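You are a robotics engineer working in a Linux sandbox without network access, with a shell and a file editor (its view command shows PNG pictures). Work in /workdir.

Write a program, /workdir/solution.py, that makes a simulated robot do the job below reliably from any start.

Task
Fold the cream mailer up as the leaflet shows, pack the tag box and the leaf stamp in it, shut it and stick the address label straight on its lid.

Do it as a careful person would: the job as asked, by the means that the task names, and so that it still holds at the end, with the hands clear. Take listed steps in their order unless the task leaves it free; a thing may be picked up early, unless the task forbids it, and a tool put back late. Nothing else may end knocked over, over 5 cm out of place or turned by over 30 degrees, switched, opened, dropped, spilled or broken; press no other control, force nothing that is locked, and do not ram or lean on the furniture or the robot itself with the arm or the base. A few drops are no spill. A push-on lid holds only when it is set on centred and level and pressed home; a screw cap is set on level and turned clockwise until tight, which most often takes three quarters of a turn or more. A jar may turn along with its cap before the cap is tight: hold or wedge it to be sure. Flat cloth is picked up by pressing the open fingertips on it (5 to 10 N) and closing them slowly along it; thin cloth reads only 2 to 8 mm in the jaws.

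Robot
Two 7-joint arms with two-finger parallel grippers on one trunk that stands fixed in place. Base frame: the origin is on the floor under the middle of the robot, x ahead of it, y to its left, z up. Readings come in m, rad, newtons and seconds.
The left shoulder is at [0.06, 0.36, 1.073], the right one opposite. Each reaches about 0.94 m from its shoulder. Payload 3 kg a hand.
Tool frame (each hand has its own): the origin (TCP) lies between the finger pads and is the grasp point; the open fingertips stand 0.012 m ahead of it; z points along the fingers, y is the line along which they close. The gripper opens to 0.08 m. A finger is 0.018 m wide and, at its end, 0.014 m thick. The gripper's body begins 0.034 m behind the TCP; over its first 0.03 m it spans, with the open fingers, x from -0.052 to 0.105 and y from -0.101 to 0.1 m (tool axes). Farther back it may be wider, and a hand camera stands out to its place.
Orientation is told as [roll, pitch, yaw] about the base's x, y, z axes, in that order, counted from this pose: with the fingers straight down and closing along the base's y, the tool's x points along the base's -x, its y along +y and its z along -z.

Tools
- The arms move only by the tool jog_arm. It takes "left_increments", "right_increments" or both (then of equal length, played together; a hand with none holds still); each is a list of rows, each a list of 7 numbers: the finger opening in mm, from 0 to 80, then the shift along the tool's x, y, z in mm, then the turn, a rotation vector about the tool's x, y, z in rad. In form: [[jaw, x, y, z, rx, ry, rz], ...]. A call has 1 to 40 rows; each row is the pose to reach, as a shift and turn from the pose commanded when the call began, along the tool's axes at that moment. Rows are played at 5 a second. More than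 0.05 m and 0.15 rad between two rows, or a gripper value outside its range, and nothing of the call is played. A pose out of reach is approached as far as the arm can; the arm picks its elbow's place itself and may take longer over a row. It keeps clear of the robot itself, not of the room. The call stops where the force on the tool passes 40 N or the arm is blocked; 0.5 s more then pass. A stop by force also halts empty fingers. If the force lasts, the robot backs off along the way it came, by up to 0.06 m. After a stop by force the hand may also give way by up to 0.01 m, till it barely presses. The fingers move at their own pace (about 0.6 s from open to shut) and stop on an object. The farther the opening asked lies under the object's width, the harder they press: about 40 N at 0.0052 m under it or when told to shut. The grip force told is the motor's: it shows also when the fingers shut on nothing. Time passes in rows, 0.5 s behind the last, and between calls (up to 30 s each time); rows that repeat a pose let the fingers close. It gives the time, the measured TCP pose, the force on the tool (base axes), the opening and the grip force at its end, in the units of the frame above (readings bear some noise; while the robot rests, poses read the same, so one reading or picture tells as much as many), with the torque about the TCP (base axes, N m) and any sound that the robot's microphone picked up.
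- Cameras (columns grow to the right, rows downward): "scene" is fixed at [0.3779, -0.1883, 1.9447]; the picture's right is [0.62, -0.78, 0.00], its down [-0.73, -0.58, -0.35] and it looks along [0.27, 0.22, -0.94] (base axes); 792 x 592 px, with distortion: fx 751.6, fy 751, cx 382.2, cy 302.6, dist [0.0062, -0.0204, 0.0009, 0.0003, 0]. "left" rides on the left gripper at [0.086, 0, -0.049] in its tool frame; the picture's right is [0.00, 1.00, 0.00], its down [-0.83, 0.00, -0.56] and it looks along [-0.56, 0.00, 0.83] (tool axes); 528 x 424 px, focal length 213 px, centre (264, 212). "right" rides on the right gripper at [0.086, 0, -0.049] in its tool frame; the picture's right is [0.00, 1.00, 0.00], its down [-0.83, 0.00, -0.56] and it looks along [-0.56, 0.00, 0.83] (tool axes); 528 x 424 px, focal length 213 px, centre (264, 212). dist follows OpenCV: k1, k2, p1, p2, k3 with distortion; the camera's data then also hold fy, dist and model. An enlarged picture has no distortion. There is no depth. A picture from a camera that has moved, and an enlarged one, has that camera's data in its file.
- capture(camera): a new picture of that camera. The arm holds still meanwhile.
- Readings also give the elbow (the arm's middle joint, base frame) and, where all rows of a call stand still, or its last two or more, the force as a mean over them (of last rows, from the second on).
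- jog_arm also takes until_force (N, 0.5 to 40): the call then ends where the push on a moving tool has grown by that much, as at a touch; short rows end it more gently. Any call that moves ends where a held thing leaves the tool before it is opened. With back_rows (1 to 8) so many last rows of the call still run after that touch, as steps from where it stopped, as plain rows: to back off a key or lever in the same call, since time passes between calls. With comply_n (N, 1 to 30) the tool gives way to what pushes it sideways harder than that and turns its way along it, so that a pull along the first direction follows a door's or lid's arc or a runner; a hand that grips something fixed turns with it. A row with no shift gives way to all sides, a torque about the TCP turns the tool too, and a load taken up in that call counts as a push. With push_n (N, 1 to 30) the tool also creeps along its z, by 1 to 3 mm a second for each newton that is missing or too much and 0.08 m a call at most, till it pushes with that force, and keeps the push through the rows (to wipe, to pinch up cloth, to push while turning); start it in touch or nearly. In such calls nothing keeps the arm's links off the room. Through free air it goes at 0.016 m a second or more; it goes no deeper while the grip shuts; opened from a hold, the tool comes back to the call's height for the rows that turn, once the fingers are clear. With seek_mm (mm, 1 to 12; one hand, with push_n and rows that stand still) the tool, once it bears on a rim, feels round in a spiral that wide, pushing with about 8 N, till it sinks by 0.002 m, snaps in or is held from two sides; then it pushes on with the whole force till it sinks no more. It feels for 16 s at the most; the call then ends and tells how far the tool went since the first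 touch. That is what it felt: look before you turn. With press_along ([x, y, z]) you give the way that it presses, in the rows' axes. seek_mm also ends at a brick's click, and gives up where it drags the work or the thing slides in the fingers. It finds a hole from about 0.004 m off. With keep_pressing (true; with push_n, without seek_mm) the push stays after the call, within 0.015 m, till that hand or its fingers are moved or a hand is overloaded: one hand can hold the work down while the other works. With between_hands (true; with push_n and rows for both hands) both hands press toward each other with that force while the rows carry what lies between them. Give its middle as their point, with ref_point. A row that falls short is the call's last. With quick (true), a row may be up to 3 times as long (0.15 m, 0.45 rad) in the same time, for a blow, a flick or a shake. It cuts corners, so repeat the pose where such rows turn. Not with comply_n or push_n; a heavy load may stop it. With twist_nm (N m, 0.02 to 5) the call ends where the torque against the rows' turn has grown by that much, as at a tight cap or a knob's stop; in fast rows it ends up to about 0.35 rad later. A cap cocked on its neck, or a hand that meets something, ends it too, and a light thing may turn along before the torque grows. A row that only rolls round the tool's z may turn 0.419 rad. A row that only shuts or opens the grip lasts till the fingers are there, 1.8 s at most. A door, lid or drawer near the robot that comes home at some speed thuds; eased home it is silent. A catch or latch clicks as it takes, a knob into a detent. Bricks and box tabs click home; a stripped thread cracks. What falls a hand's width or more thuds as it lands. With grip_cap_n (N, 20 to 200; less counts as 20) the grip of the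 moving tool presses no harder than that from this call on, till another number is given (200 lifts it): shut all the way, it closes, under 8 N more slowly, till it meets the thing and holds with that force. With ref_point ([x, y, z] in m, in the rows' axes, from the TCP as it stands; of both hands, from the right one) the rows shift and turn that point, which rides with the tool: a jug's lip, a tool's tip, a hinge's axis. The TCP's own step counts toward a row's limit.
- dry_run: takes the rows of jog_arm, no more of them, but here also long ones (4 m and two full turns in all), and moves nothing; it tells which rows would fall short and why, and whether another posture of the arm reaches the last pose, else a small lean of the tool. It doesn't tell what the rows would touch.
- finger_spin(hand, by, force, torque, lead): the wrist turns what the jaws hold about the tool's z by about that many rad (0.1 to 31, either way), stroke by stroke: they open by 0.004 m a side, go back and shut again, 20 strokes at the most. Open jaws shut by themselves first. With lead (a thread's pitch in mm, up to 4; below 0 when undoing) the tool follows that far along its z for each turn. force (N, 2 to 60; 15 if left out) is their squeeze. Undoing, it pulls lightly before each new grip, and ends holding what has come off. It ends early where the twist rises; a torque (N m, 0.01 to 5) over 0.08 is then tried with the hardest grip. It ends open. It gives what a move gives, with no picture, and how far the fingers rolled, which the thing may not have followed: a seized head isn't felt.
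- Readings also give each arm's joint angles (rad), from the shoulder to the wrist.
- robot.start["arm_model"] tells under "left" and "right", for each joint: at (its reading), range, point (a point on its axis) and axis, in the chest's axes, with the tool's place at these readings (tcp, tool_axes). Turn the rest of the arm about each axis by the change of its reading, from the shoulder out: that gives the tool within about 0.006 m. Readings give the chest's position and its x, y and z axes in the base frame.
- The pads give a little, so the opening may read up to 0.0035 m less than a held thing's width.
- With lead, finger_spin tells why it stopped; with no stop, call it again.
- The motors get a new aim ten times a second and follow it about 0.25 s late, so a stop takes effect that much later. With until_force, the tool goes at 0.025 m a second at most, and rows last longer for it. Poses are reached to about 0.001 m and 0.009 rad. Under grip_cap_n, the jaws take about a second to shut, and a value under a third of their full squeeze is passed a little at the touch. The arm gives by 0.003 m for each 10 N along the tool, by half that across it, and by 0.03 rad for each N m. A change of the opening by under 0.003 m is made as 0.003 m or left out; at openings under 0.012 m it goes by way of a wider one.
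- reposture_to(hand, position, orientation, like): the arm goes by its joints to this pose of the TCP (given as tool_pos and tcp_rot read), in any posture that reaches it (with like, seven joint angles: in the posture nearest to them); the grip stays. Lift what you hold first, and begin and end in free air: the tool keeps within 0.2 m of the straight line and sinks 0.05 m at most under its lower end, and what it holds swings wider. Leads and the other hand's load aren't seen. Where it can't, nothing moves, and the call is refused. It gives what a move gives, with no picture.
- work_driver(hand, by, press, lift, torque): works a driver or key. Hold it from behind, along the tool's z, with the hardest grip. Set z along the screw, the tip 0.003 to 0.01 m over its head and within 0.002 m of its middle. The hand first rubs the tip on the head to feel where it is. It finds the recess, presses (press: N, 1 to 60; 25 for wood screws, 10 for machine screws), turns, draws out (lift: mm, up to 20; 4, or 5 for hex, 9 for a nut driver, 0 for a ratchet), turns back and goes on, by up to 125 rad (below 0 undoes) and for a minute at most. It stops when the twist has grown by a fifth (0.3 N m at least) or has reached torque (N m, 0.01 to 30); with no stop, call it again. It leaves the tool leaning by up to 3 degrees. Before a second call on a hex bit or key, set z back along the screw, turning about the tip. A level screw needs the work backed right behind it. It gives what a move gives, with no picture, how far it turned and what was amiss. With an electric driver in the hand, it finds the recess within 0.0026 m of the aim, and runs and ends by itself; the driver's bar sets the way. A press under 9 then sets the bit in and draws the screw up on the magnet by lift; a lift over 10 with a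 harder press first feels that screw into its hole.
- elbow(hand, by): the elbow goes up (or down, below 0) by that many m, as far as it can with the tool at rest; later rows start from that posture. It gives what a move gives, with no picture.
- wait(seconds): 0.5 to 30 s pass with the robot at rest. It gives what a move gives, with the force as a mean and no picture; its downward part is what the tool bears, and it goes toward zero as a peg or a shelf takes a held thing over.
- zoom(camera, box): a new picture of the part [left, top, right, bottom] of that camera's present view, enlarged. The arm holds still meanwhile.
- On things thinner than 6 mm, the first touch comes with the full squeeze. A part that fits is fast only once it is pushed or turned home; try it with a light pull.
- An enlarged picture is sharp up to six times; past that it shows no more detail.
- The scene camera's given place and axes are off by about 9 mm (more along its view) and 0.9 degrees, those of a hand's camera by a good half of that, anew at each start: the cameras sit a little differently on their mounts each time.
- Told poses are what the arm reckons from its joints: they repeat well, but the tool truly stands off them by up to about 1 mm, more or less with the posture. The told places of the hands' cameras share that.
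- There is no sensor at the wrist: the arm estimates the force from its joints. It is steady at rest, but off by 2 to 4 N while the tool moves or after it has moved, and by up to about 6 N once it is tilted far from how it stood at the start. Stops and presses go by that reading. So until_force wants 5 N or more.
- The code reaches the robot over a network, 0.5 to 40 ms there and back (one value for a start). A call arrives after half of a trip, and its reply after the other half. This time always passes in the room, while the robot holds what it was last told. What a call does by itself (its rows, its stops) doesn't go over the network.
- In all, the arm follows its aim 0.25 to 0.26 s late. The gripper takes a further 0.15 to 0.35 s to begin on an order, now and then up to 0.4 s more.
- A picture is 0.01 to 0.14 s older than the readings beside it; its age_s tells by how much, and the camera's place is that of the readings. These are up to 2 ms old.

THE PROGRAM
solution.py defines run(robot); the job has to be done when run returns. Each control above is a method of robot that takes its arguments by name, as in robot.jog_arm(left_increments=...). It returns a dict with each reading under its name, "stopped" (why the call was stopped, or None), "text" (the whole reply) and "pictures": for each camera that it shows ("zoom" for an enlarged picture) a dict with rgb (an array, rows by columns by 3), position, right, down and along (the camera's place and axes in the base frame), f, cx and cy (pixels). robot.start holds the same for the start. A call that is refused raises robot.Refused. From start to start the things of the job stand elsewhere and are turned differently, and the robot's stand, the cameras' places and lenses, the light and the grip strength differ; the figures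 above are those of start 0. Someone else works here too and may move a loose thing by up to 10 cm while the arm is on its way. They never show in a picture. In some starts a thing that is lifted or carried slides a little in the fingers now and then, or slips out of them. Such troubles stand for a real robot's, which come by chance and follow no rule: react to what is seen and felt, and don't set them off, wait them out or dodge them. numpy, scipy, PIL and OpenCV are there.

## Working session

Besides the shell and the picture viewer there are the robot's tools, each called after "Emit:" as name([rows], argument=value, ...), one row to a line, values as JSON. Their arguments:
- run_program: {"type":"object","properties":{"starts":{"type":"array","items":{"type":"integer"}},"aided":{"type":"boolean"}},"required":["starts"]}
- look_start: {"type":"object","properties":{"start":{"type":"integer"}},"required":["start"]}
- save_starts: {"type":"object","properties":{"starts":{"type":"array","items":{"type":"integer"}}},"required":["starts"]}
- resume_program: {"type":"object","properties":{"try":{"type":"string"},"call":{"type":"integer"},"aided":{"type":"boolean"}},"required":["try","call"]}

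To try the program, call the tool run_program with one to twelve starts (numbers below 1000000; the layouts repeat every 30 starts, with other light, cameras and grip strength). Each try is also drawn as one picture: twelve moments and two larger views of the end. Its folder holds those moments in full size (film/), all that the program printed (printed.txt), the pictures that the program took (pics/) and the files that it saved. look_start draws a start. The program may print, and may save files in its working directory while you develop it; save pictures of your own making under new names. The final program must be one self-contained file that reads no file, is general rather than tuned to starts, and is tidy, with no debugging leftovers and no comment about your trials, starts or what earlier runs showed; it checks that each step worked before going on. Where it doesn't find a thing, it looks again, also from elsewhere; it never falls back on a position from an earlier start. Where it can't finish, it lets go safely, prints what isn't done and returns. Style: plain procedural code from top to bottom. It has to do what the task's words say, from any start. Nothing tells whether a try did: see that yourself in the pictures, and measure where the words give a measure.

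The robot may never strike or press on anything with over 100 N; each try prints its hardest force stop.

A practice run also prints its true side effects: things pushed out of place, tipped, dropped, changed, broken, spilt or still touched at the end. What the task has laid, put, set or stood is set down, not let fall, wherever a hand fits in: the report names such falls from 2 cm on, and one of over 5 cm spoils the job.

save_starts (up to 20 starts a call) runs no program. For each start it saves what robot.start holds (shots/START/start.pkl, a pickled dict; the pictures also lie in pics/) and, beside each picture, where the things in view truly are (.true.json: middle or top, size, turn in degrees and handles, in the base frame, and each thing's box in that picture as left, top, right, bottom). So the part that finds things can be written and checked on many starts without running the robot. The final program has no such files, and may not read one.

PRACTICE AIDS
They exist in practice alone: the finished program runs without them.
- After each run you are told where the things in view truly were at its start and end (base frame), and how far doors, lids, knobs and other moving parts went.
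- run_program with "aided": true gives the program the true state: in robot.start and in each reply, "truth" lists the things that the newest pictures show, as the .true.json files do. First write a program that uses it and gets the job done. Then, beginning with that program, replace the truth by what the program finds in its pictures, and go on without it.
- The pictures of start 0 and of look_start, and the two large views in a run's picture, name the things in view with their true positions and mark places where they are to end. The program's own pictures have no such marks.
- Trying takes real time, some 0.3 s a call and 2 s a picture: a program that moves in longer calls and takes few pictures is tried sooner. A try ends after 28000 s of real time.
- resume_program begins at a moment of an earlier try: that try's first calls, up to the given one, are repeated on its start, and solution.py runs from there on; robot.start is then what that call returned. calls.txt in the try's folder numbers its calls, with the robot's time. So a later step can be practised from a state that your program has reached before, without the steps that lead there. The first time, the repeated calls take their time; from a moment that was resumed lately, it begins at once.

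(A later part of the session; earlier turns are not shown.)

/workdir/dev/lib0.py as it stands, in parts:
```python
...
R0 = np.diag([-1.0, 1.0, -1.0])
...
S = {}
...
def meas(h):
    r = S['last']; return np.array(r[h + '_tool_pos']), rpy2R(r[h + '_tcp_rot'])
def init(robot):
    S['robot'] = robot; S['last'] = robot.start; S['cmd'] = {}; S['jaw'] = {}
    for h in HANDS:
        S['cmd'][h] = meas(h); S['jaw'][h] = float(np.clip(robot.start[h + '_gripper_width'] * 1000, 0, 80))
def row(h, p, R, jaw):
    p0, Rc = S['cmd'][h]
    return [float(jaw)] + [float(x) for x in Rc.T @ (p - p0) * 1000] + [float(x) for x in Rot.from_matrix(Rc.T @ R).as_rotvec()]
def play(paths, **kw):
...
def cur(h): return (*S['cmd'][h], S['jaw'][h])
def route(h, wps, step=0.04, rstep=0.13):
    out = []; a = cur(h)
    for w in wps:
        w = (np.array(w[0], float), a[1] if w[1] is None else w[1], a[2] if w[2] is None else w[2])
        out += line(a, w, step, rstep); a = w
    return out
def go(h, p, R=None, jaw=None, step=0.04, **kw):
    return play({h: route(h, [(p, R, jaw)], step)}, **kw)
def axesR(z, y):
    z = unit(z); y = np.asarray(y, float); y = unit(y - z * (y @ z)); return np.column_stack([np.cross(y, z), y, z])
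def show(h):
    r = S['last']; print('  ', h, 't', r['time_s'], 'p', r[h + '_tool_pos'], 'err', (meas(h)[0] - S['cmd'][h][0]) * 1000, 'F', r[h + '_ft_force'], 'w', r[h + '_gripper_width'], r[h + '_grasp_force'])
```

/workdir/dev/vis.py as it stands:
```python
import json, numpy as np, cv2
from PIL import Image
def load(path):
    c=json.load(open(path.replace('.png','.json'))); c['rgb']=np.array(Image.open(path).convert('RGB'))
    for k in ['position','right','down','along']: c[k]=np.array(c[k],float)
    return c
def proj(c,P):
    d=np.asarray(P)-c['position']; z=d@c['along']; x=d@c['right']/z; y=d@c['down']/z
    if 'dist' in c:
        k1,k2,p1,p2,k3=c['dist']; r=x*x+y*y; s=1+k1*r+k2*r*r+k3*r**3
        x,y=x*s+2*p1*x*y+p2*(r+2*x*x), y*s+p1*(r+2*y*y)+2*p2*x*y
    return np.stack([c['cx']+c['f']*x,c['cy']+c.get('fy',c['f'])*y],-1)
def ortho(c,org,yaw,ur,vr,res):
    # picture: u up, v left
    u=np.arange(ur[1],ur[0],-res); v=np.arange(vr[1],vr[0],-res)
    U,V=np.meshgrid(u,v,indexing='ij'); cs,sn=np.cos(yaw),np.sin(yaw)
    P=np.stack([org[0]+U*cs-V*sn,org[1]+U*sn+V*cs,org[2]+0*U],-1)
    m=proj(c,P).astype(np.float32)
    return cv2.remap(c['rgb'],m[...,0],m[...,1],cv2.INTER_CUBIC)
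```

View /workdir/v/a.png

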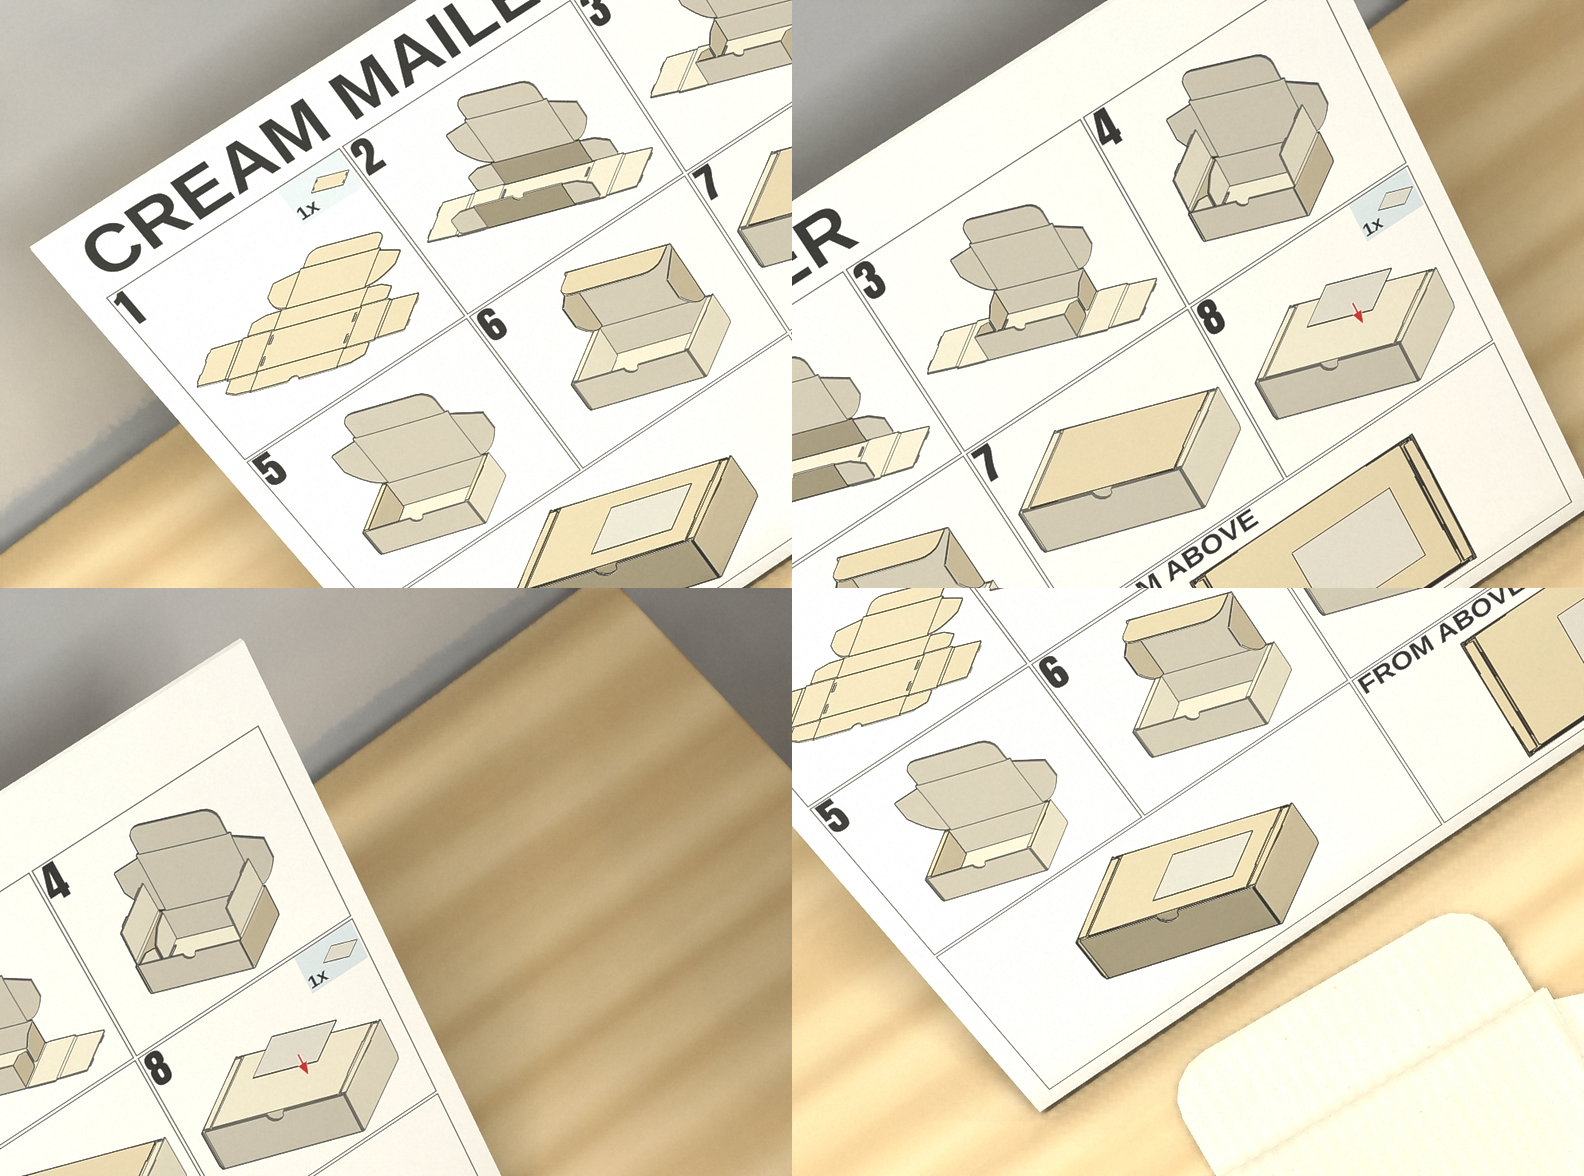

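```bash
cd /workdir; python3 - <<'E'
import sys; sys.path.insert(0,'dev')
from vis import *
c=load('runs/005_start13/pics/002_zoom.png')
im=ortho(c,[0.559,0.347,0.743],np.radians(-8),(-0.15,0.32),(-0.25,0.25),0.0004)
Image.fromarray(im).save('v/a.png')
E
```

```text
(no output)
```

View /workdir/v/a.png

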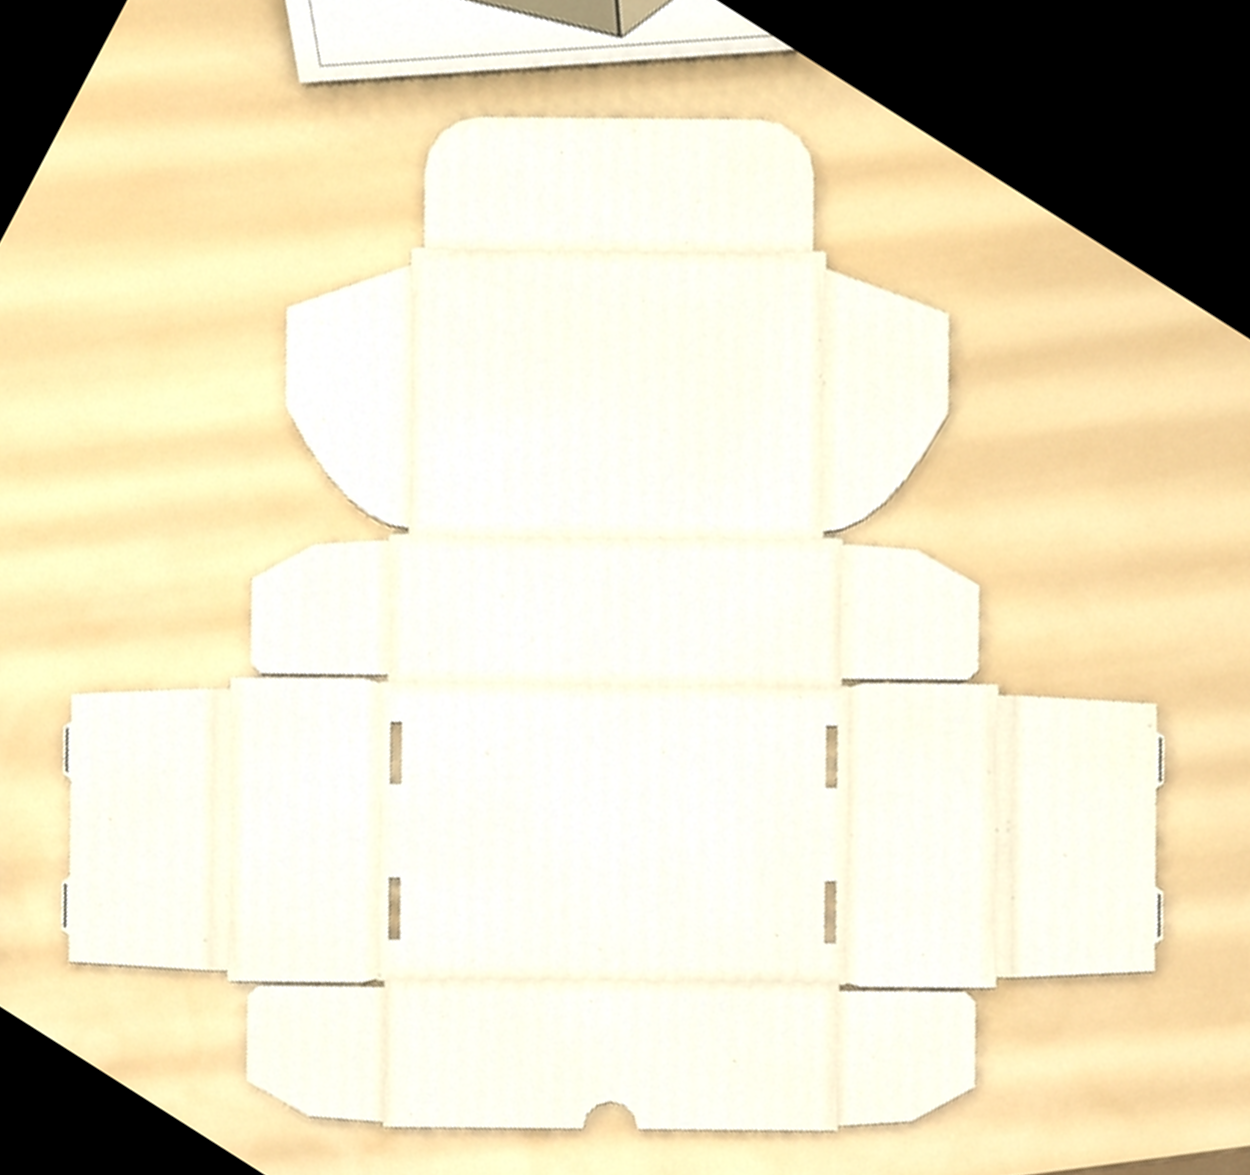

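```bash
cd /workdir
cat > dev/aid.py <<'E'
def truth_frame(truth):
    t = {x['name']: x for x in truth}
    m = t['cream mailer']; a = np.radians(m['yaw'] + 90)
    ax = [np.array(t[k]['pivot']) for k in ('cream mailer left outer wall', 'cream mailer right outer wall') if k in t]
    if len(ax) == 2:
        d = ax[0] - ax[1]; a = np.arctan2(-d[0], d[1])
    S['o'] = np.array([m['centre'][0], m['centre'][1], 0.74]); S['M'] = Rot.from_euler('z', a).as_matrix()
def P(u, v, w): return S['o'] + S['M'] @ np.array([u, v, w]) / 1000
def D(u, v, w): return S['M'] @ np.array([u, v, w], float)
def loc(p): return S['M'].T @ (np.array(p) - S['o']) * 1000
def snap(tag='', c=(30, 0, 30), size=220, cam='scene'):
    pic = S['robot'].start['pictures'].get('scene') if 'scene' not in S else S['scene']
    S['scene'] = pic
    d = P(*c) - pic['position']; z = d @ pic['along']
    x, y = pic['cx'] + pic['f'] * (d @ pic['right']) / z, pic['cy'] + pic['f'] * (d @ pic['down']) / z
    s = size / 1000 * pic['f'] / z
    r = S['robot'].zoom(camera='scene', box=[int(max(0, x - s)), int(max(0, y - s * .75)), int(min(791, x + s)), int(min(591, y + s * .75))])
    tell(tag, r); return r
def tell(tag, r):
    out = []
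    for t in r.get('truth', []):
        if t['name'] == 'cream mailer': out.insert(0, f"base {np.round(loc(t['centre']))} yaw {t['yaw']} tilt {t['tilt']}")
        elif 'now' in t: out.append(''.join(w[0] for w in t['name'].split()[2:]) + ('g' if 'wing' in t['name'] else '') + f" {t['now']:.0f}")
    print(tag, ' | '.join(out))
def tip(u, v, w, R): return P(u, v, w) - 0.012 * R[:, 2]
E
cat dev/lib0.py dev/aid.py > solution.py; cat >> solution.py <<'E'
def run(robot):
    init(robot); truth_frame(robot.start['truth'])
    a=np.radians(25)
    RL=axesR(D(0,-np.sin(a),-np.cos(a)), D(1,0,0))
    if RL[:,0]@D(0,1,0)<0: RL=axesR(D(0,-np.sin(a),-np.cos(a)), D(-1,0,0))
    RR=axesR(D(0,0,-1), D(1,0,0))
    if RR[:,0]@D(0,-1,0)<0: RR=axesR(D(0,0,-1), D(-1,0,0))
    print(RL,RR)
    r=play({'left':route('left',[(tip(0,-50,150,RL),RL,0),(tip(0,-50,15,RL),RL,0)]),'right':route('right',[(tip(0,-240,200,RR),RR,0),(tip(0,-240,15,RR),RR,0)])})
    show('left');show('right')
    go('left',tip(0,-50,-3,RL),until_force=6,step=0.004); show('left'); print(loc(meas('left')[0]))
    r=play({'left':[cur('left')]*5},push_n=15,keep_pressing=True); show('left'); print(r['text'][:200])
    go('right',tip(0,-240,-5,RR),until_force=6,step=0.004); show('right'); print(loc(meas('right')[0]))
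    z0=loc(meas('right')[0])[2]-12
    go('right',tip(0,-240,z0+1.5,RR)); show('right')
    go('right',tip(0,-220,z0+1.5,RR),until_force=6,step=0.002); show('right'); print(loc(meas('right')[0]))
    snap('touch',(0,-150,20),150)
    v0=loc(meas('right')[0])[1]; L=-v0-9-93
    for th0,th1 in [(0,10),(10,20),(20,30),(30,45)]:
        play({'right':[(tip(0,-93-9-(L-1)*np.cos(t),z0+1.5+L*np.sin(t),RR),RR,0) for t in np.radians(np.linspace(th0,th1,5)[1:])]}); show('right')
        snap(f'th{th1}',(0,-150,20),150)
    p=loc(meas('right')[0]); go('right',P(p[0],p[1]-80,p[2]+50)); snap('rel',(0,-150,20),150)
    robot.wait(seconds=10); snap('rel10',(0,-150,20),150)
E
```

```text
(no output)
```

Emit:
run_program(starts=[11], aided=true)

```text
start 11: the program ran to its end; ended at 29 s after 19 calls; force stops 0; side effects: order box is still touched; picture: runs/006_start11/film.png
truly, at the start (base frame, m): cream mailer middle [0.541, 0.25, 0.741], turned -91.0 degrees; tag box middle [0.503, -0.142, 0.757], turned 1.0 degrees; cream mailer inside top [0.545, 0.25, 0.743], turned -91.0 degrees; leaf stamp middle [0.505, -0.242, 0.758], turned -85.0 degrees; address label middle [0.635, -0.189, 0.824], turned -89.0 degrees; label feeder middle [0.685, -0.188, 0.786], turned -89.0 degrees; brown project board middle [0.599, -0.19, 0.744], turned -89.0 degrees; cream mailer back wall middle [0.629, 0.249, 0.741], turned to -0.0 degrees (shut 90.0, open 0.0); cream mailer left back ear middle [0.629, 0.365, 0.741], turned to 0.0 degrees (shut 90.0, open 0.0); cream mailer left outer wall middle [0.542, 0.373, 0.741], turned to -0.0 degrees (shut 90.0, open 0.0); cream mailer left wall top middle [0.542, 0.406, 0.741], turned to 0.0 degrees (shut 90.0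, open 0.0); cream mailer front wall middle [0.452, 0.251, 0.741], turned to 0.0 degrees (shut 90.0, open 0.0); cream mailer lid middle [0.716, 0.248, 0.741], turned to -0.0 degrees (shut 90.0, open 0.0); cream mailer left front ear middle [0.455, 0.367, 0.741], turned to -0.0 degrees (shut 90.0, open 0.0); cream mailer left lid wing middle [0.718, 0.352, 0.741], turned to 0.0 degrees (shut 90.0, open 0.0); cream mailer left inner wall middle [0.543, 0.438, 0.741], turned to 0.0 degrees (shut 90.0, open 0.0)
truly, at the end (base frame, m): cream mailer middle [0.541, 0.249, 0.741], turned -91.0 degrees; tag box middle [0.503, -0.142, 0.757], turned 1.0 degrees; cream mailer inside top [0.545, 0.249, 0.743], turned -91.0 degrees; leaf stamp middle [0.505, -0.242, 0.758], turned -85.0 degrees; cream mailer right outer wall middle [0.54, 0.126, 0.742], turned to 0.3 degrees (shut 90.0, open 0.0); cream mailer front wall middle [0.453, 0.25, 0.742], turned to 0.0 degrees (shut 90.0, open 0.0); cream mailer back wall middle [0.63, 0.248, 0.741], turned to 0.0 degrees (shut 90.0, open 0.0); cream mailer right wall top middle [0.54, 0.093, 0.742], turned to 0.0 degrees (shut 90.0, open 0.0); cream mailer right front ear middle [0.453, 0.134, 0.742], turned to 0.0 degrees (shut 90.0, open 0.0); cream mailer right back ear middle [0.628, 0.132, 0.742], turned to 0.0 degrees (shut 90.0, open 0.0); cream mailer right inner wall middle [0.54, 0.061, 0.742], turned to -0.0 degrees (shut 90.0, open 0.0); cream mailer left outer wall middle [0.543, 0.372, 0.741], turned to 0.0 degrees (shut 90.0, open 0.0); cream mailer lid middle [0.717, 0.248, 0.742], turned to -0.0 degrees (shut 90.0, open 0.0); cream mailer left front ear middle [0.455, 0.366, 0.742], turned to -0.0 degrees (shut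 90.0, open 0.0); cream mailer left back ear middle [0.63, 0.365, 0.742], turned to 0.0 degrees (shut 90.0, open 0.0); cream mailer right lid wing middle [0.717, 0.144, 0.741], turned to 0.0 degrees (shut 90.0, open 0.0)
truly, parts that move: cream mailer back wall turns from 90 (shut) to 0 (open) degrees: -0 at the start, -0 to -0 on the way, 0 at the end; cream mailer left back ear turns from 90 (shut) to 0 (open) degrees: 0 at the start, 0 to 0 on the way, 0 at the end; cream mailer left outer wall turns from 90 (shut) to 0 (open) degrees: -0 at the start, -0 to -0 on the way, 0 at the end; cream mailer left wall top turns from 90 (shut) to 0 (open) degrees: 0 at the start, 0 to 0 on the way, 0 at the end; cream mailer front wall turns from 90 (shut) to 0 (open) degrees: 0 at the start, 0 to 0 on the way, 0 at the end; cream mailer lid turns from 90 (shut) to 0 (open) degrees: -0 at the start, -0 to -0 on the way, -0 at the end; cream mailer left front ear turns from 90 (shut) to 0 (open) degrees: -0 at the start, -0 to -0 on the way, -0 at the end; cream mailer left lid wing turns from 90 (shut) to 0 (open) degrees: 0 at the start, 0 to 0 on the way, 0 at the end
ol changed by as much as was asked; the commanded pose now lies on the row's line, as far along as the tool got
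   left t 5.3 p [0.54, 0.205, 0.7583] err [0. 0. 0.] F [-1.9, 0.3, 0.1] w 0.0 30.8
[ -0.2145 -45.0106  18.3   ]
   left t 6.8 p [0.5407, 0.2042, 0.7579] err [ 0.7 -0.8 -0.4] F [-4.6, 4.5, 12.7] w 0.0 30.6
time_s: 6.8
left_tool_pos: [0.5407, 0.2042, 0.7579]
left_tcp_rot: [0.004, -0.436, -1.586]
left_ft_force: [-4.6, 4.5, 12.7]
left_mean force: [-5.24, 4.28, 13.03]
left_still pressing with: 15
left_torqu
  stopped: stopped in row 6 (right hand): the force on the tool changed by as much as was asked; the commanded pose now lies on the row's line, as far along as the tool got
   right t 8.7 p [0.536, 0.0096, 0.7524] err [0. 0. 0.] F [-1.2, 0.4, 2.5] w 0.0 34.2
[  -0.8037 -240.4506   12.4   ]
   right t 9.4 p [0.5367, 0.0104, 0.7536] err [-0.1114  0.3634 -0.3   ] F [-1.9, -0.1, 1.6] w 0.0 34.0
  stopped: stopped in row 10 (right hand): the force on the tool changed by as much as was asked; the commanded pose now lies on the row's line, as far along as the tool got
   right t 12.0 p [0.5378, 0.0244, 0.754] err [0. 0. 0.] F [-2.2, -0.9, 0.6] w 0.0 34.4
[   0.7378 -225.6215   14.    ]
touch base [0. 0. 1.] yaw -91.0 tilt 0 | riw -0 | rwt -0 | row 0 | fw 0 | bw 0 | rfe 0 | rbe 0 | low 0 | l -0 | lfe 0 | lbe 0
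   right t 13.3 p [0.5363, 0.0277, 0.775] err [-0.8123  0.4247 -0.3666] F [-1.5, 0.7, -1.1] w 0.0 34.0
th10 base [0. 0. 1.] yaw -91.0 tilt 0 | riw 0 | rwt 0 | row 0 | fw 0 | bw 0 | rfe 0 | rbe 0 | low 0 | l -0 | lfe 0 | lbe 0
   right t 14.7 p [0.5365, 0.033, 0.7959] err [-0.7089  0.1934 -0.281 ] F [0.1, 0.4, -1.0] w 0.0 33.9
th20 base [0. 0. 1.] yaw -91.0 tilt 0 | riw 0 | row 0 | rwt 0 | fw 0 | bw 0 | rfe 0 | rbe 0 | low 0 | l -0 | lfe 0 | lbe 0
   right t 16.0 p [0.5366, 0.0425, 0.8156] err [-0.7665  0.6616 -0.1107] F [-0.5, -0.3, -1.6] w 0.0 34.3
th30 base [ 0. -1.  1.] yaw -91.0 tilt 0 | riw 0 | row 0 | rwt 0 | fw 0 | bw 0 | rfe 0 | rbe 0 | low 0 | l -0 | lfe 0 | lbe 0
   right t 17.4 p [0.5376, 0.0611, 0.8411] err [-0.1066 -0.2223 -0.2136] F [0.1, -1.7, -2.6] w 0.0 33.9
th45 base [ 0. -1.  1.] yaw -91.0 tilt 0 | row 0 | riw 0 | fw 0 | bw 0 | rwt 0 | rfe 0 | rbe 0 | low 0 | l -0 | lfe -0 | lbe 0
rel base [ 0. -1.  1.] yaw -91.0 tilt 0 | row 0 | fw 0 | bw 0 | rwt 0 | rfe 0 | rbe 0 | riw 0 | low 0 | l -0 | lfe -0 | lbe 0
rel10 base [ 0. -1.  1.] yaw -91.0 tilt 0 | row 0 | fw 0 | bw 0 | rwt 0 | rfe 0 | rbe 0 | riw -0 | low 0 | l -0 | lfe -0 | lbe 0
```

```bash
cd /workdir; cat > dev/mont.py <<'E'
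import sys,glob
from PIL import Image, ImageDraw
# usage: mont.py rundir cols width [numbers...]  -> v/a.png
run=sorted(glob.glob(f'/workdir/runs/{int(sys.argv[1]):03d}_*'))[0]; cols=int(sys.argv[2]); w=int(sys.argv[3])
fs=[f for f in sorted(glob.glob(run+'/pics/*.png')) if not f.split('/')[-1].startswith('000')]
a=sys.argv[4:]
if a and ':' in a[0]: fs=eval('fs['+a[0]+']')
elif a: fs=[f for f in fs if str(int(f.split('/')[-1].split('_')[0])) in a]
h=int(w*0.76); rows=(len(fs)+cols-1)//cols
W=Image.new('RGB',(w*cols,h*rows))
for i,f in enumerate(fs):
    im=Image.open(f).convert('RGB'); im.thumbnail((w,h),Image.LANCZOS) if im.width>w or im.height>h else None
    ImageDraw.Draw(im).text((3,3),f.split('/')[-1][:-4],fill=(255,0,0)); W.paste(im,((i%cols)*w,(i//cols)*h))
W.save('/workdir/v/a.png'); print(len(fs),W.size)
E
python3 dev/mont.py 6 2 640 0:4
```

```text
4 (1280, 972)
```

View /workdir/v/a.png

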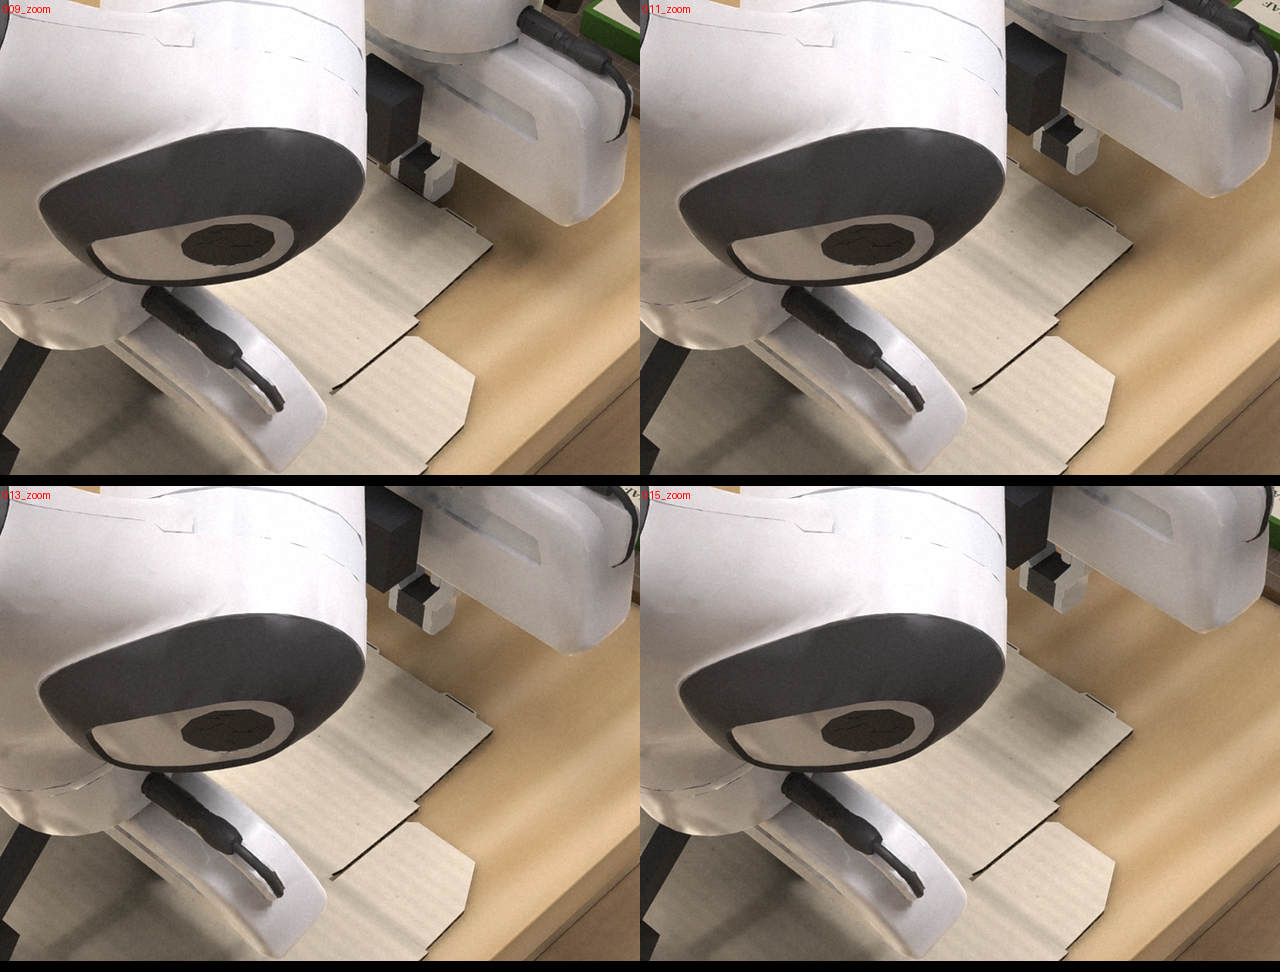

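```bash
cd /workdir; cat >> dev/lib0.py <<'E'
import builtins
def print(*a):
    with open('log.txt', 'a') as f: builtins.print(*a, file=f)
E
cat dev/lib0.py dev/aid.py > solution.py; cat >> solution.py <<'E'
def run(robot):
    init(robot); truth_frame(robot.start['truth'])
    # left camera looks along -y, level
    al=np.array([-0.56,0,0.83]); dn=np.array([-0.83,0,-0.56])
    C=np.column_stack([[0,1,0],dn,al]); W=np.column_stack([[1,0,0],[0,0,1],[0,-1,0]])
    RL=Rot.from_matrix(W@np.linalg.inv(C)).as_matrix()
    cam=np.array([0.5,0.2,1.1]); pl=cam-RL@np.array([0.086,0,-0.049])
    print(RL,pl,robot.dry_run(left_increments=[row('left',pl,RL,80)])['text'])
    play({'left':route('left',[(pl,RL,80)]),'right':route('right',[([0.5,-0.15,1.1],R0,0)])})
    show('left')
    for yaw,jaw in [(0,0),(-90,0),(-90,40),(90,0)]:
        R=Rot.from_euler('z',yaw,degrees=True).as_matrix()@R0
        go('right',[0.5,-0.12,1.112],R,jaw); go('right',[0.5,-0.12,1.112],R,jaw); print(meas('right'))
        robot.zoom(camera='left',box=[264-150,212-60,264+150,212+180])
        if yaw<=0: robot.zoom(camera='left',box=[264-44,212-20,264+44,212+50])
E
```

```text
(no output)
```

Emit:
run_program(starts=[11], aided=true)

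```text
start 11: the program ran to its end; ended at 17 s after 17 calls; force stops 0; side effects: none; picture: runs/007_start11/film.png
truly, at the start (base frame, m): cream mailer middle [0.541, 0.25, 0.741], turned -91.0 degrees; tag box middle [0.503, -0.142, 0.757], turned 1.0 degrees; cream mailer inside top [0.545, 0.25, 0.743], turned -91.0 degrees; leaf stamp middle [0.505, -0.242, 0.758], turned -85.0 degrees; address label middle [0.635, -0.189, 0.824], turned -89.0 degrees; label feeder middle [0.685, -0.188, 0.786], turned -89.0 degrees; brown project board middle [0.599, -0.19, 0.744], turned -89.0 degrees; cream mailer back wall middle [0.629, 0.249, 0.741], turned to -0.0 degrees (shut 90.0, open 0.0); cream mailer left back ear middle [0.629, 0.365, 0.741], turned to 0.0 degrees (shut 90.0, open 0.0); cream mailer left outer wall middle [0.542, 0.373, 0.741], turned to -0.0 degrees (shut 90.0, open 0.0); cream mailer left wall top middle [0.542, 0.406, 0.741], turned to 0.0 degrees (shut 90.0, open 0.0); cream mailer front wall middle [0.452, 0.251, 0.741], turned to 0.0 degrees (shut 90.0, open 0.0); cream mailer lid middle [0.716, 0.248, 0.741], turned to -0.0 degrees (shut 90.0, open 0.0); cream mailer left front ear middle [0.455, 0.367, 0.741], turned to -0.0 degrees (shut 90.0, open 0.0); cream mailer left lid wing middle [0.718, 0.352, 0.741], turned to 0.0 degrees (shut 90.0, open 0.0); cream mailer left inner wall middle [0.543, 0.438, 0.741], turned to 0.0 degrees (shut 90.0, open 0.0)
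truly, at the end (base frame, m): cream mailer middle [0.541, 0.25, 0.741], turned -91.0 degrees; tag box middle [0.503, -0.142, 0.757], turned 1.0 degrees; cream mailer inside top [0.545, 0.25, 0.743], turned -91.0 degrees; leaf stamp middle [0.505, -0.242, 0.758], turned -85.0 degrees; address label middle [0.635, -0.189, 0.824], turned -89.0 degrees; label feeder middle [0.685, -0.188, 0.786], turned -89.0 degrees; brown project board middle [0.599, -0.19, 0.744], turned -89.0 degrees; cream mailer right outer wall middle [0.539, 0.127, 0.741], turned to -0.0 degrees (shut 90.0, open 0.0); cream mailer right wall top middle [0.539, 0.094, 0.741], turned to 0.0 degrees (shut 90.0, open 0.0); cream mailer right front ear middle [0.452, 0.135, 0.741], turned to -0.0 degrees (shut 90.0, open 0.0); cream mailer right inner wall middle [0.539, 0.062, 0.741], turned to 0.0 degrees (shut 90.0, open 0.0); cream mailer right back ear middle [0.627, 0.133, 0.741], turned to 0.0 degrees (shut 90.0, open 0.0); cream mailer front wall middle [0.452, 0.251, 0.741], turned to 0.0 degrees (shut 90.0, open 0.0); cream mailer back wall middle [0.629, 0.249, 0.741], turned to -0.0 degrees (shut 90.0, open 0.0)
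truly, parts that move: cream mailer back wall turns from 90 (shut) to 0 (open) degrees: -0 at the start, -0 to -0 on the way, -0 at the end; cream mailer left back ear turns from 90 (shut) to 0 (open) degrees: 0 at the start, 0 to 0 on the way, 0 at the end; cream mailer left outer wall turns from 90 (shut) to 0 (open) degrees: -0 at the start, -0 to -0 on the way, -0 at the end; cream mailer left wall top turns from 90 (shut) to 0 (open) degrees: 0 at the start, 0 to 0 on the way, 0 at the end; cream mailer front wall turns from 90 (shut) to 0 (open) degrees: 0 at the start, 0 to 0 on the way, 0 at the end; cream mailer lid turns from 90 (shut) to 0 (open) degrees: -0 at the start, -0 to -0 on the way, -0 at the end; cream mailer left front ear turns from 90 (shut) to 0 (open) degrees: -0 at the start, -0 to -0 on the way, -0 at the end; cream mailer left lid wing turns from 90 (shut) to 0 (open) degrees: 0 at the start, 0 to 0 on the way, 0 at the end
```

```bash
cd /workdir; cat runs/007*/log.txt | head -8; ls runs/007*; python3 dev/mont.py 7 3 528
```

```text
[[ 0.      1.      0.    ]
 [ 0.5593 -0.     -0.829 ]
 [-0.829   0.     -0.5593]] [0.5    0.1113 1.1439] every row is in reach
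   left t 3.4 p [0.4994, 0.1109, 1.1439] err [-0.6    -0.3808  0.0148] F [-1.9, 0.5, -2.3] w 0.0799 0.2
(array([ 0.4998, -0.1201,  1.112 ]), array([[-1.   ,  0.   ,  0.   ],
       [ 0.   ,  1.   ,  0.002],
       [ 0.   ,  0.002, -1.   ]]))
(array([ 0.4998, -0.1203,  1.1117]), array([[-0.0018,  1.    ,  0.    ],
calls.txt
film
film.png
log.txt
pics
printed.txt
solution.py
7 (1584, 1203)
```

View /workdir/v/a.png

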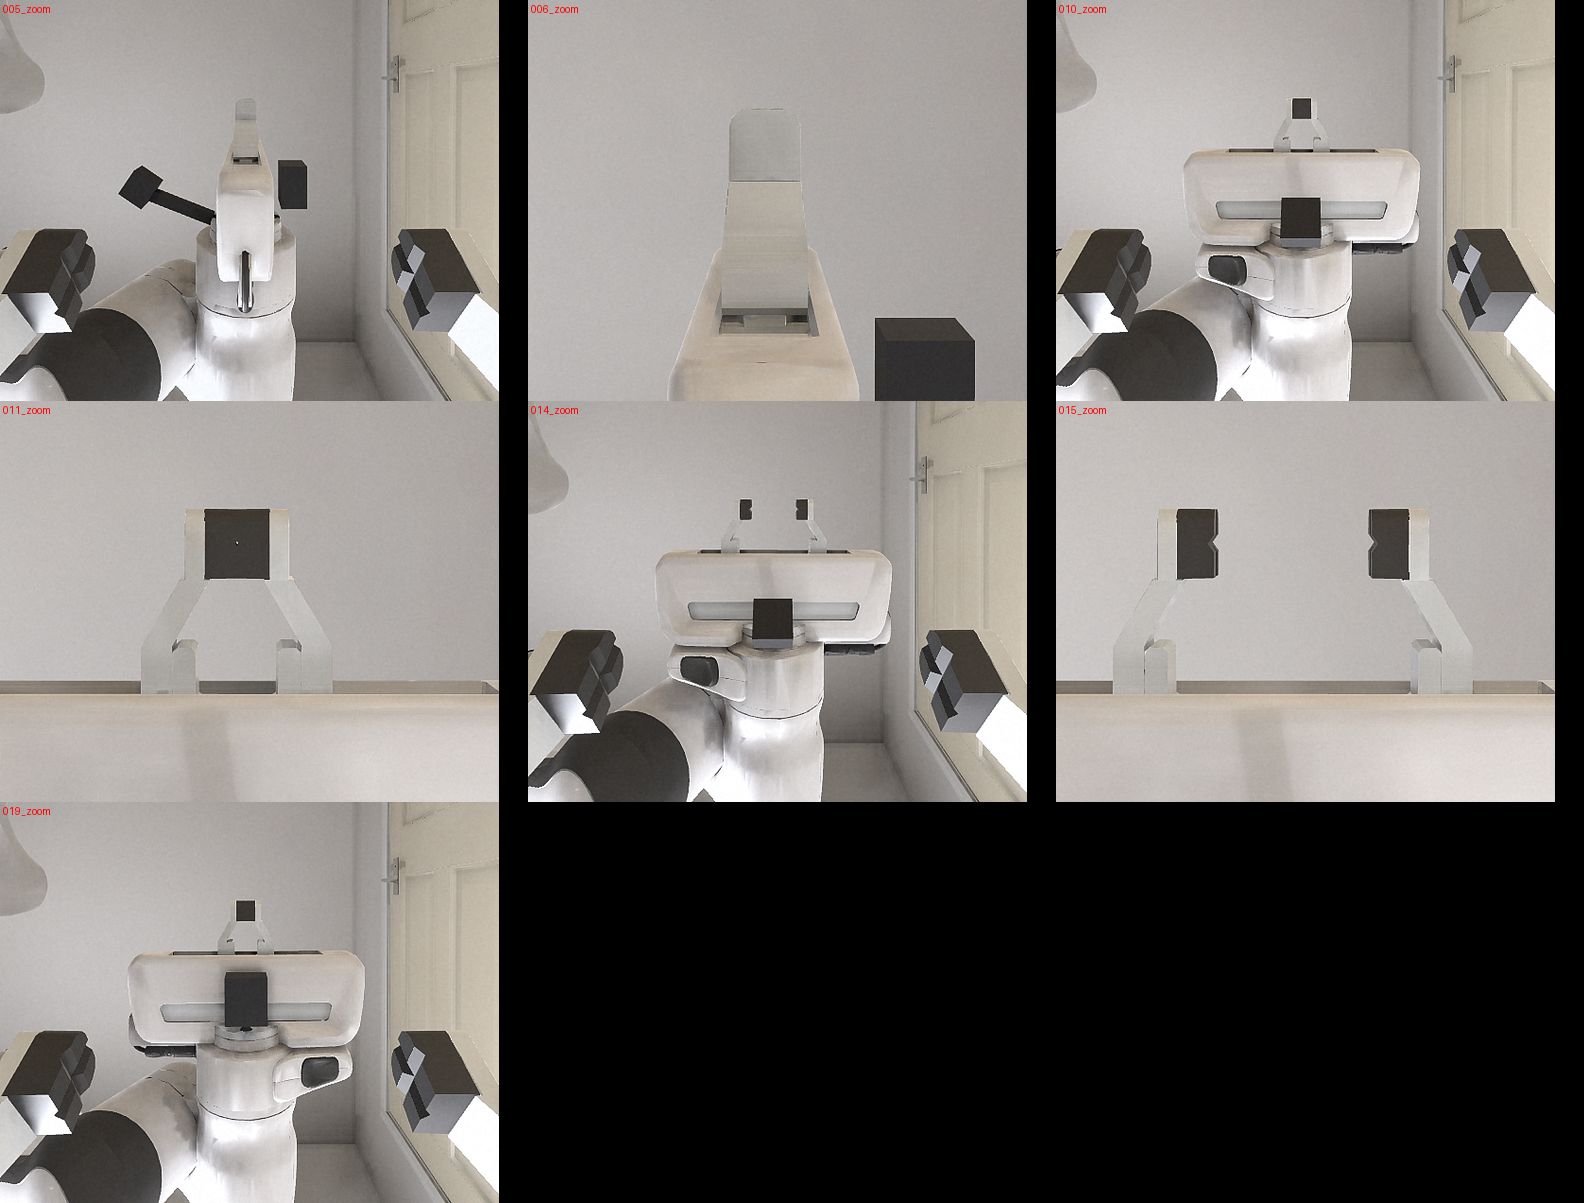

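```bash
cd /workdir
cat dev/lib0.py dev/aid.py > solution.py; cat >> solution.py <<'E'
def run(robot):
    init(robot); truth_frame(robot.start['truth'])
    a=np.radians(25)
    RL=axesR(D(0,-np.sin(a),-np.cos(a)), D(1,0,0))
    RR=axesR(D(0,0,-1), D(0,1,0))
    r=play({'left':route('left',[(tip(0,0,150,RL),RL,0),(tip(0,0,15,RL),RL,0)]),'right':route('right',[(tip(0,-240,200,RR),RR,0),(tip(0,-240,15,RR),RR,0)])})
    go('left',tip(0,0,-3,RL),until_force=6,step=0.004); show('left'); print(loc(meas('left')[0]))
    r=play({'left':[cur('left')]*5},push_n=20,keep_pressing=True); show('left')
    go('right',tip(0,-240,-5,RR),until_force=6,step=0.004); show('right'); print(loc(meas('right')[0]))
    z0=loc(meas('right')[0])[2]-12
    go('right',tip(0,-240,z0+0.7,RR)); show('right')
    go('right',tip(0,-220,z0+0.7,RR),until_force=6,step=0.002); show('right'); print(loc(meas('right')[0]))
    snap('touch',(0,-150,20),150)
    v0=loc(meas('right')[0])[1]; L=-v0-14-93
    go('right',tip(0,v0+1.5,z0+0.7,RR)); show('right')
    for th0,th1 in [(0,3),(3,10),(10,20),(20,30),(30,45),(45,60)]:
        play({'right':[(tip(0,-93-14-(L-1.5)*np.cos(t),z0+.7+L*np.sin(t),RR),RR,0) for t in np.radians(np.linspace(th0,th1,5)[1:])]}); show('right')
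        snap(f'th{th1}',(0,-150,20),150)
    p=loc(meas('right')[0]); go('right',P(p[0],p[1]-80,p[2]+50)); snap('rel',(0,-150,20),150)
    robot.wait(seconds=10); snap('rel10',(0,-150,20),150)
E
```

```text
(no output)
```

Emit:
run_program(starts=[11], aided=true)

```text
start 11: the program ran to its end; ended at 33 s after 24 calls; force stops 0; side effects: order box is still touched; picture: runs/008_start11/film.png
truly, at the start (base frame, m): cream mailer middle [0.541, 0.25, 0.741], turned -91.0 degrees; tag box middle [0.503, -0.142, 0.757], turned 1.0 degrees; cream mailer inside top [0.545, 0.25, 0.743], turned -91.0 degrees; leaf stamp middle [0.505, -0.242, 0.758], turned -85.0 degrees; address label middle [0.635, -0.189, 0.824], turned -89.0 degrees; label feeder middle [0.685, -0.188, 0.786], turned -89.0 degrees; brown project board middle [0.599, -0.19, 0.744], turned -89.0 degrees; cream mailer back wall middle [0.629, 0.249, 0.741], turned to -0.0 degrees (shut 90.0, open 0.0); cream mailer left back ear middle [0.629, 0.365, 0.741], turned to 0.0 degrees (shut 90.0, open 0.0); cream mailer left outer wall middle [0.542, 0.373, 0.741], turned to -0.0 degrees (shut 90.0, open 0.0); cream mailer left wall top middle [0.542, 0.406, 0.741], turned to 0.0 degrees (shut 90.0, open 0.0); cream mailer front wall middle [0.452, 0.251, 0.741], turned to 0.0 degrees (shut 90.0, open 0.0); cream mailer lid middle [0.716, 0.248, 0.741], turned to -0.0 degrees (shut 90.0, open 0.0); cream mailer left front ear middle [0.455, 0.367, 0.741], turned to -0.0 degrees (shut 90.0, open 0.0); cream mailer left lid wing middle [0.718, 0.352, 0.741], turned to 0.0 degrees (shut 90.0, open 0.0); cream mailer left inner wall middle [0.543, 0.438, 0.741], turned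 to 0.0 degrees (shut 90.0, open 0.0)
truly, at the end (base frame, m): cream mailer middle [0.542, 0.249, 0.741], turned -90.0 degrees; tag box middle [0.503, -0.142, 0.757], turned 1.0 degrees; cream mailer inside top [0.546, 0.249, 0.743], turned -90.0 degrees; leaf stamp middle [0.505, -0.242, 0.758], turned -85.0 degrees; address label middle [0.635, -0.189, 0.824], turned -89.0 degrees; cream mailer front wall middle [0.454, 0.25, 0.742], turned to 0.0 degrees (shut 90.0, open 0.0); cream mailer back wall middle [0.631, 0.248, 0.741], turned to 0.0 degrees (shut 90.0, open 0.0); cream mailer left outer wall middle [0.543, 0.372, 0.742], turned to 0.0 degrees (shut 90.0, open 0.0); cream mailer right outer wall middle [0.541, 0.126, 0.742], turned to 0.5 degrees (shut 90.0, open 0.0); cream mailer left back ear middle [0.63, 0.364, 0.742], turned to 0.0 degrees (shut 90.0, open 0.0); cream mailer left front ear middle [0.456, 0.366, 0.742], turned to 0.0 degrees (shut 90.0, open 0.0); cream mailer right back ear middle [0.628, 0.132, 0.742], turned to 0.0 degrees (shut 90.0, open 0.0); cream mailer right front ear middle [0.454, 0.134, 0.742], turned to 0.0 degrees (shut 90.0, open 0.0); cream mailer left wall top middle [0.543, 0.405, 0.742], turned to -0.0 degrees (shut 90.0, open 0.0); cream mailer right wall top middle [0.541, 0.093, 0.742], turned to -0.3 degrees (shut 90.0, open 0.0); cream mailer right inner wall middle [0.54, 0.061, 0.742], turned to -0.4 degrees (shut 90.0, open 0.0)
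truly, parts that move: cream mailer back wall turns from 90 (shut) to 0 (open) degrees: -0 at the start, -0 to -0 on the way, 0 at the end; cream mailer left back ear turns from 90 (shut) to 0 (open) degrees: 0 at the start, 0 to 0 on the way, 0 at the end; cream mailer left outer wall turns from 90 (shut) to 0 (open) degrees: -0 at the start, -0 to -0 on the way, 0 at the end; cream mailer left wall top turns from 90 (shut) to 0 (open) degrees: 0 at the start, 0 to 0 on the way, -0 at the end; cream mailer front wall turns from 90 (shut) to 0 (open) degrees: 0 at the start, 0 to 0 on the way, 0 at the end; cream mailer lid turns from 90 (shut) to 0 (open) degrees: -0 at the start, -0 to -0 on the way, -0 at the end; cream mailer left front ear turns from 90 (shut) to 0 (open) degrees: -0 at the start, -0 to -0 on the way, 0 at the end; cream mailer left lid wing turns from 90 (shut) to 0 (open) degrees: 0 at the start, 0 to 0 on the way, 0 at the end
```

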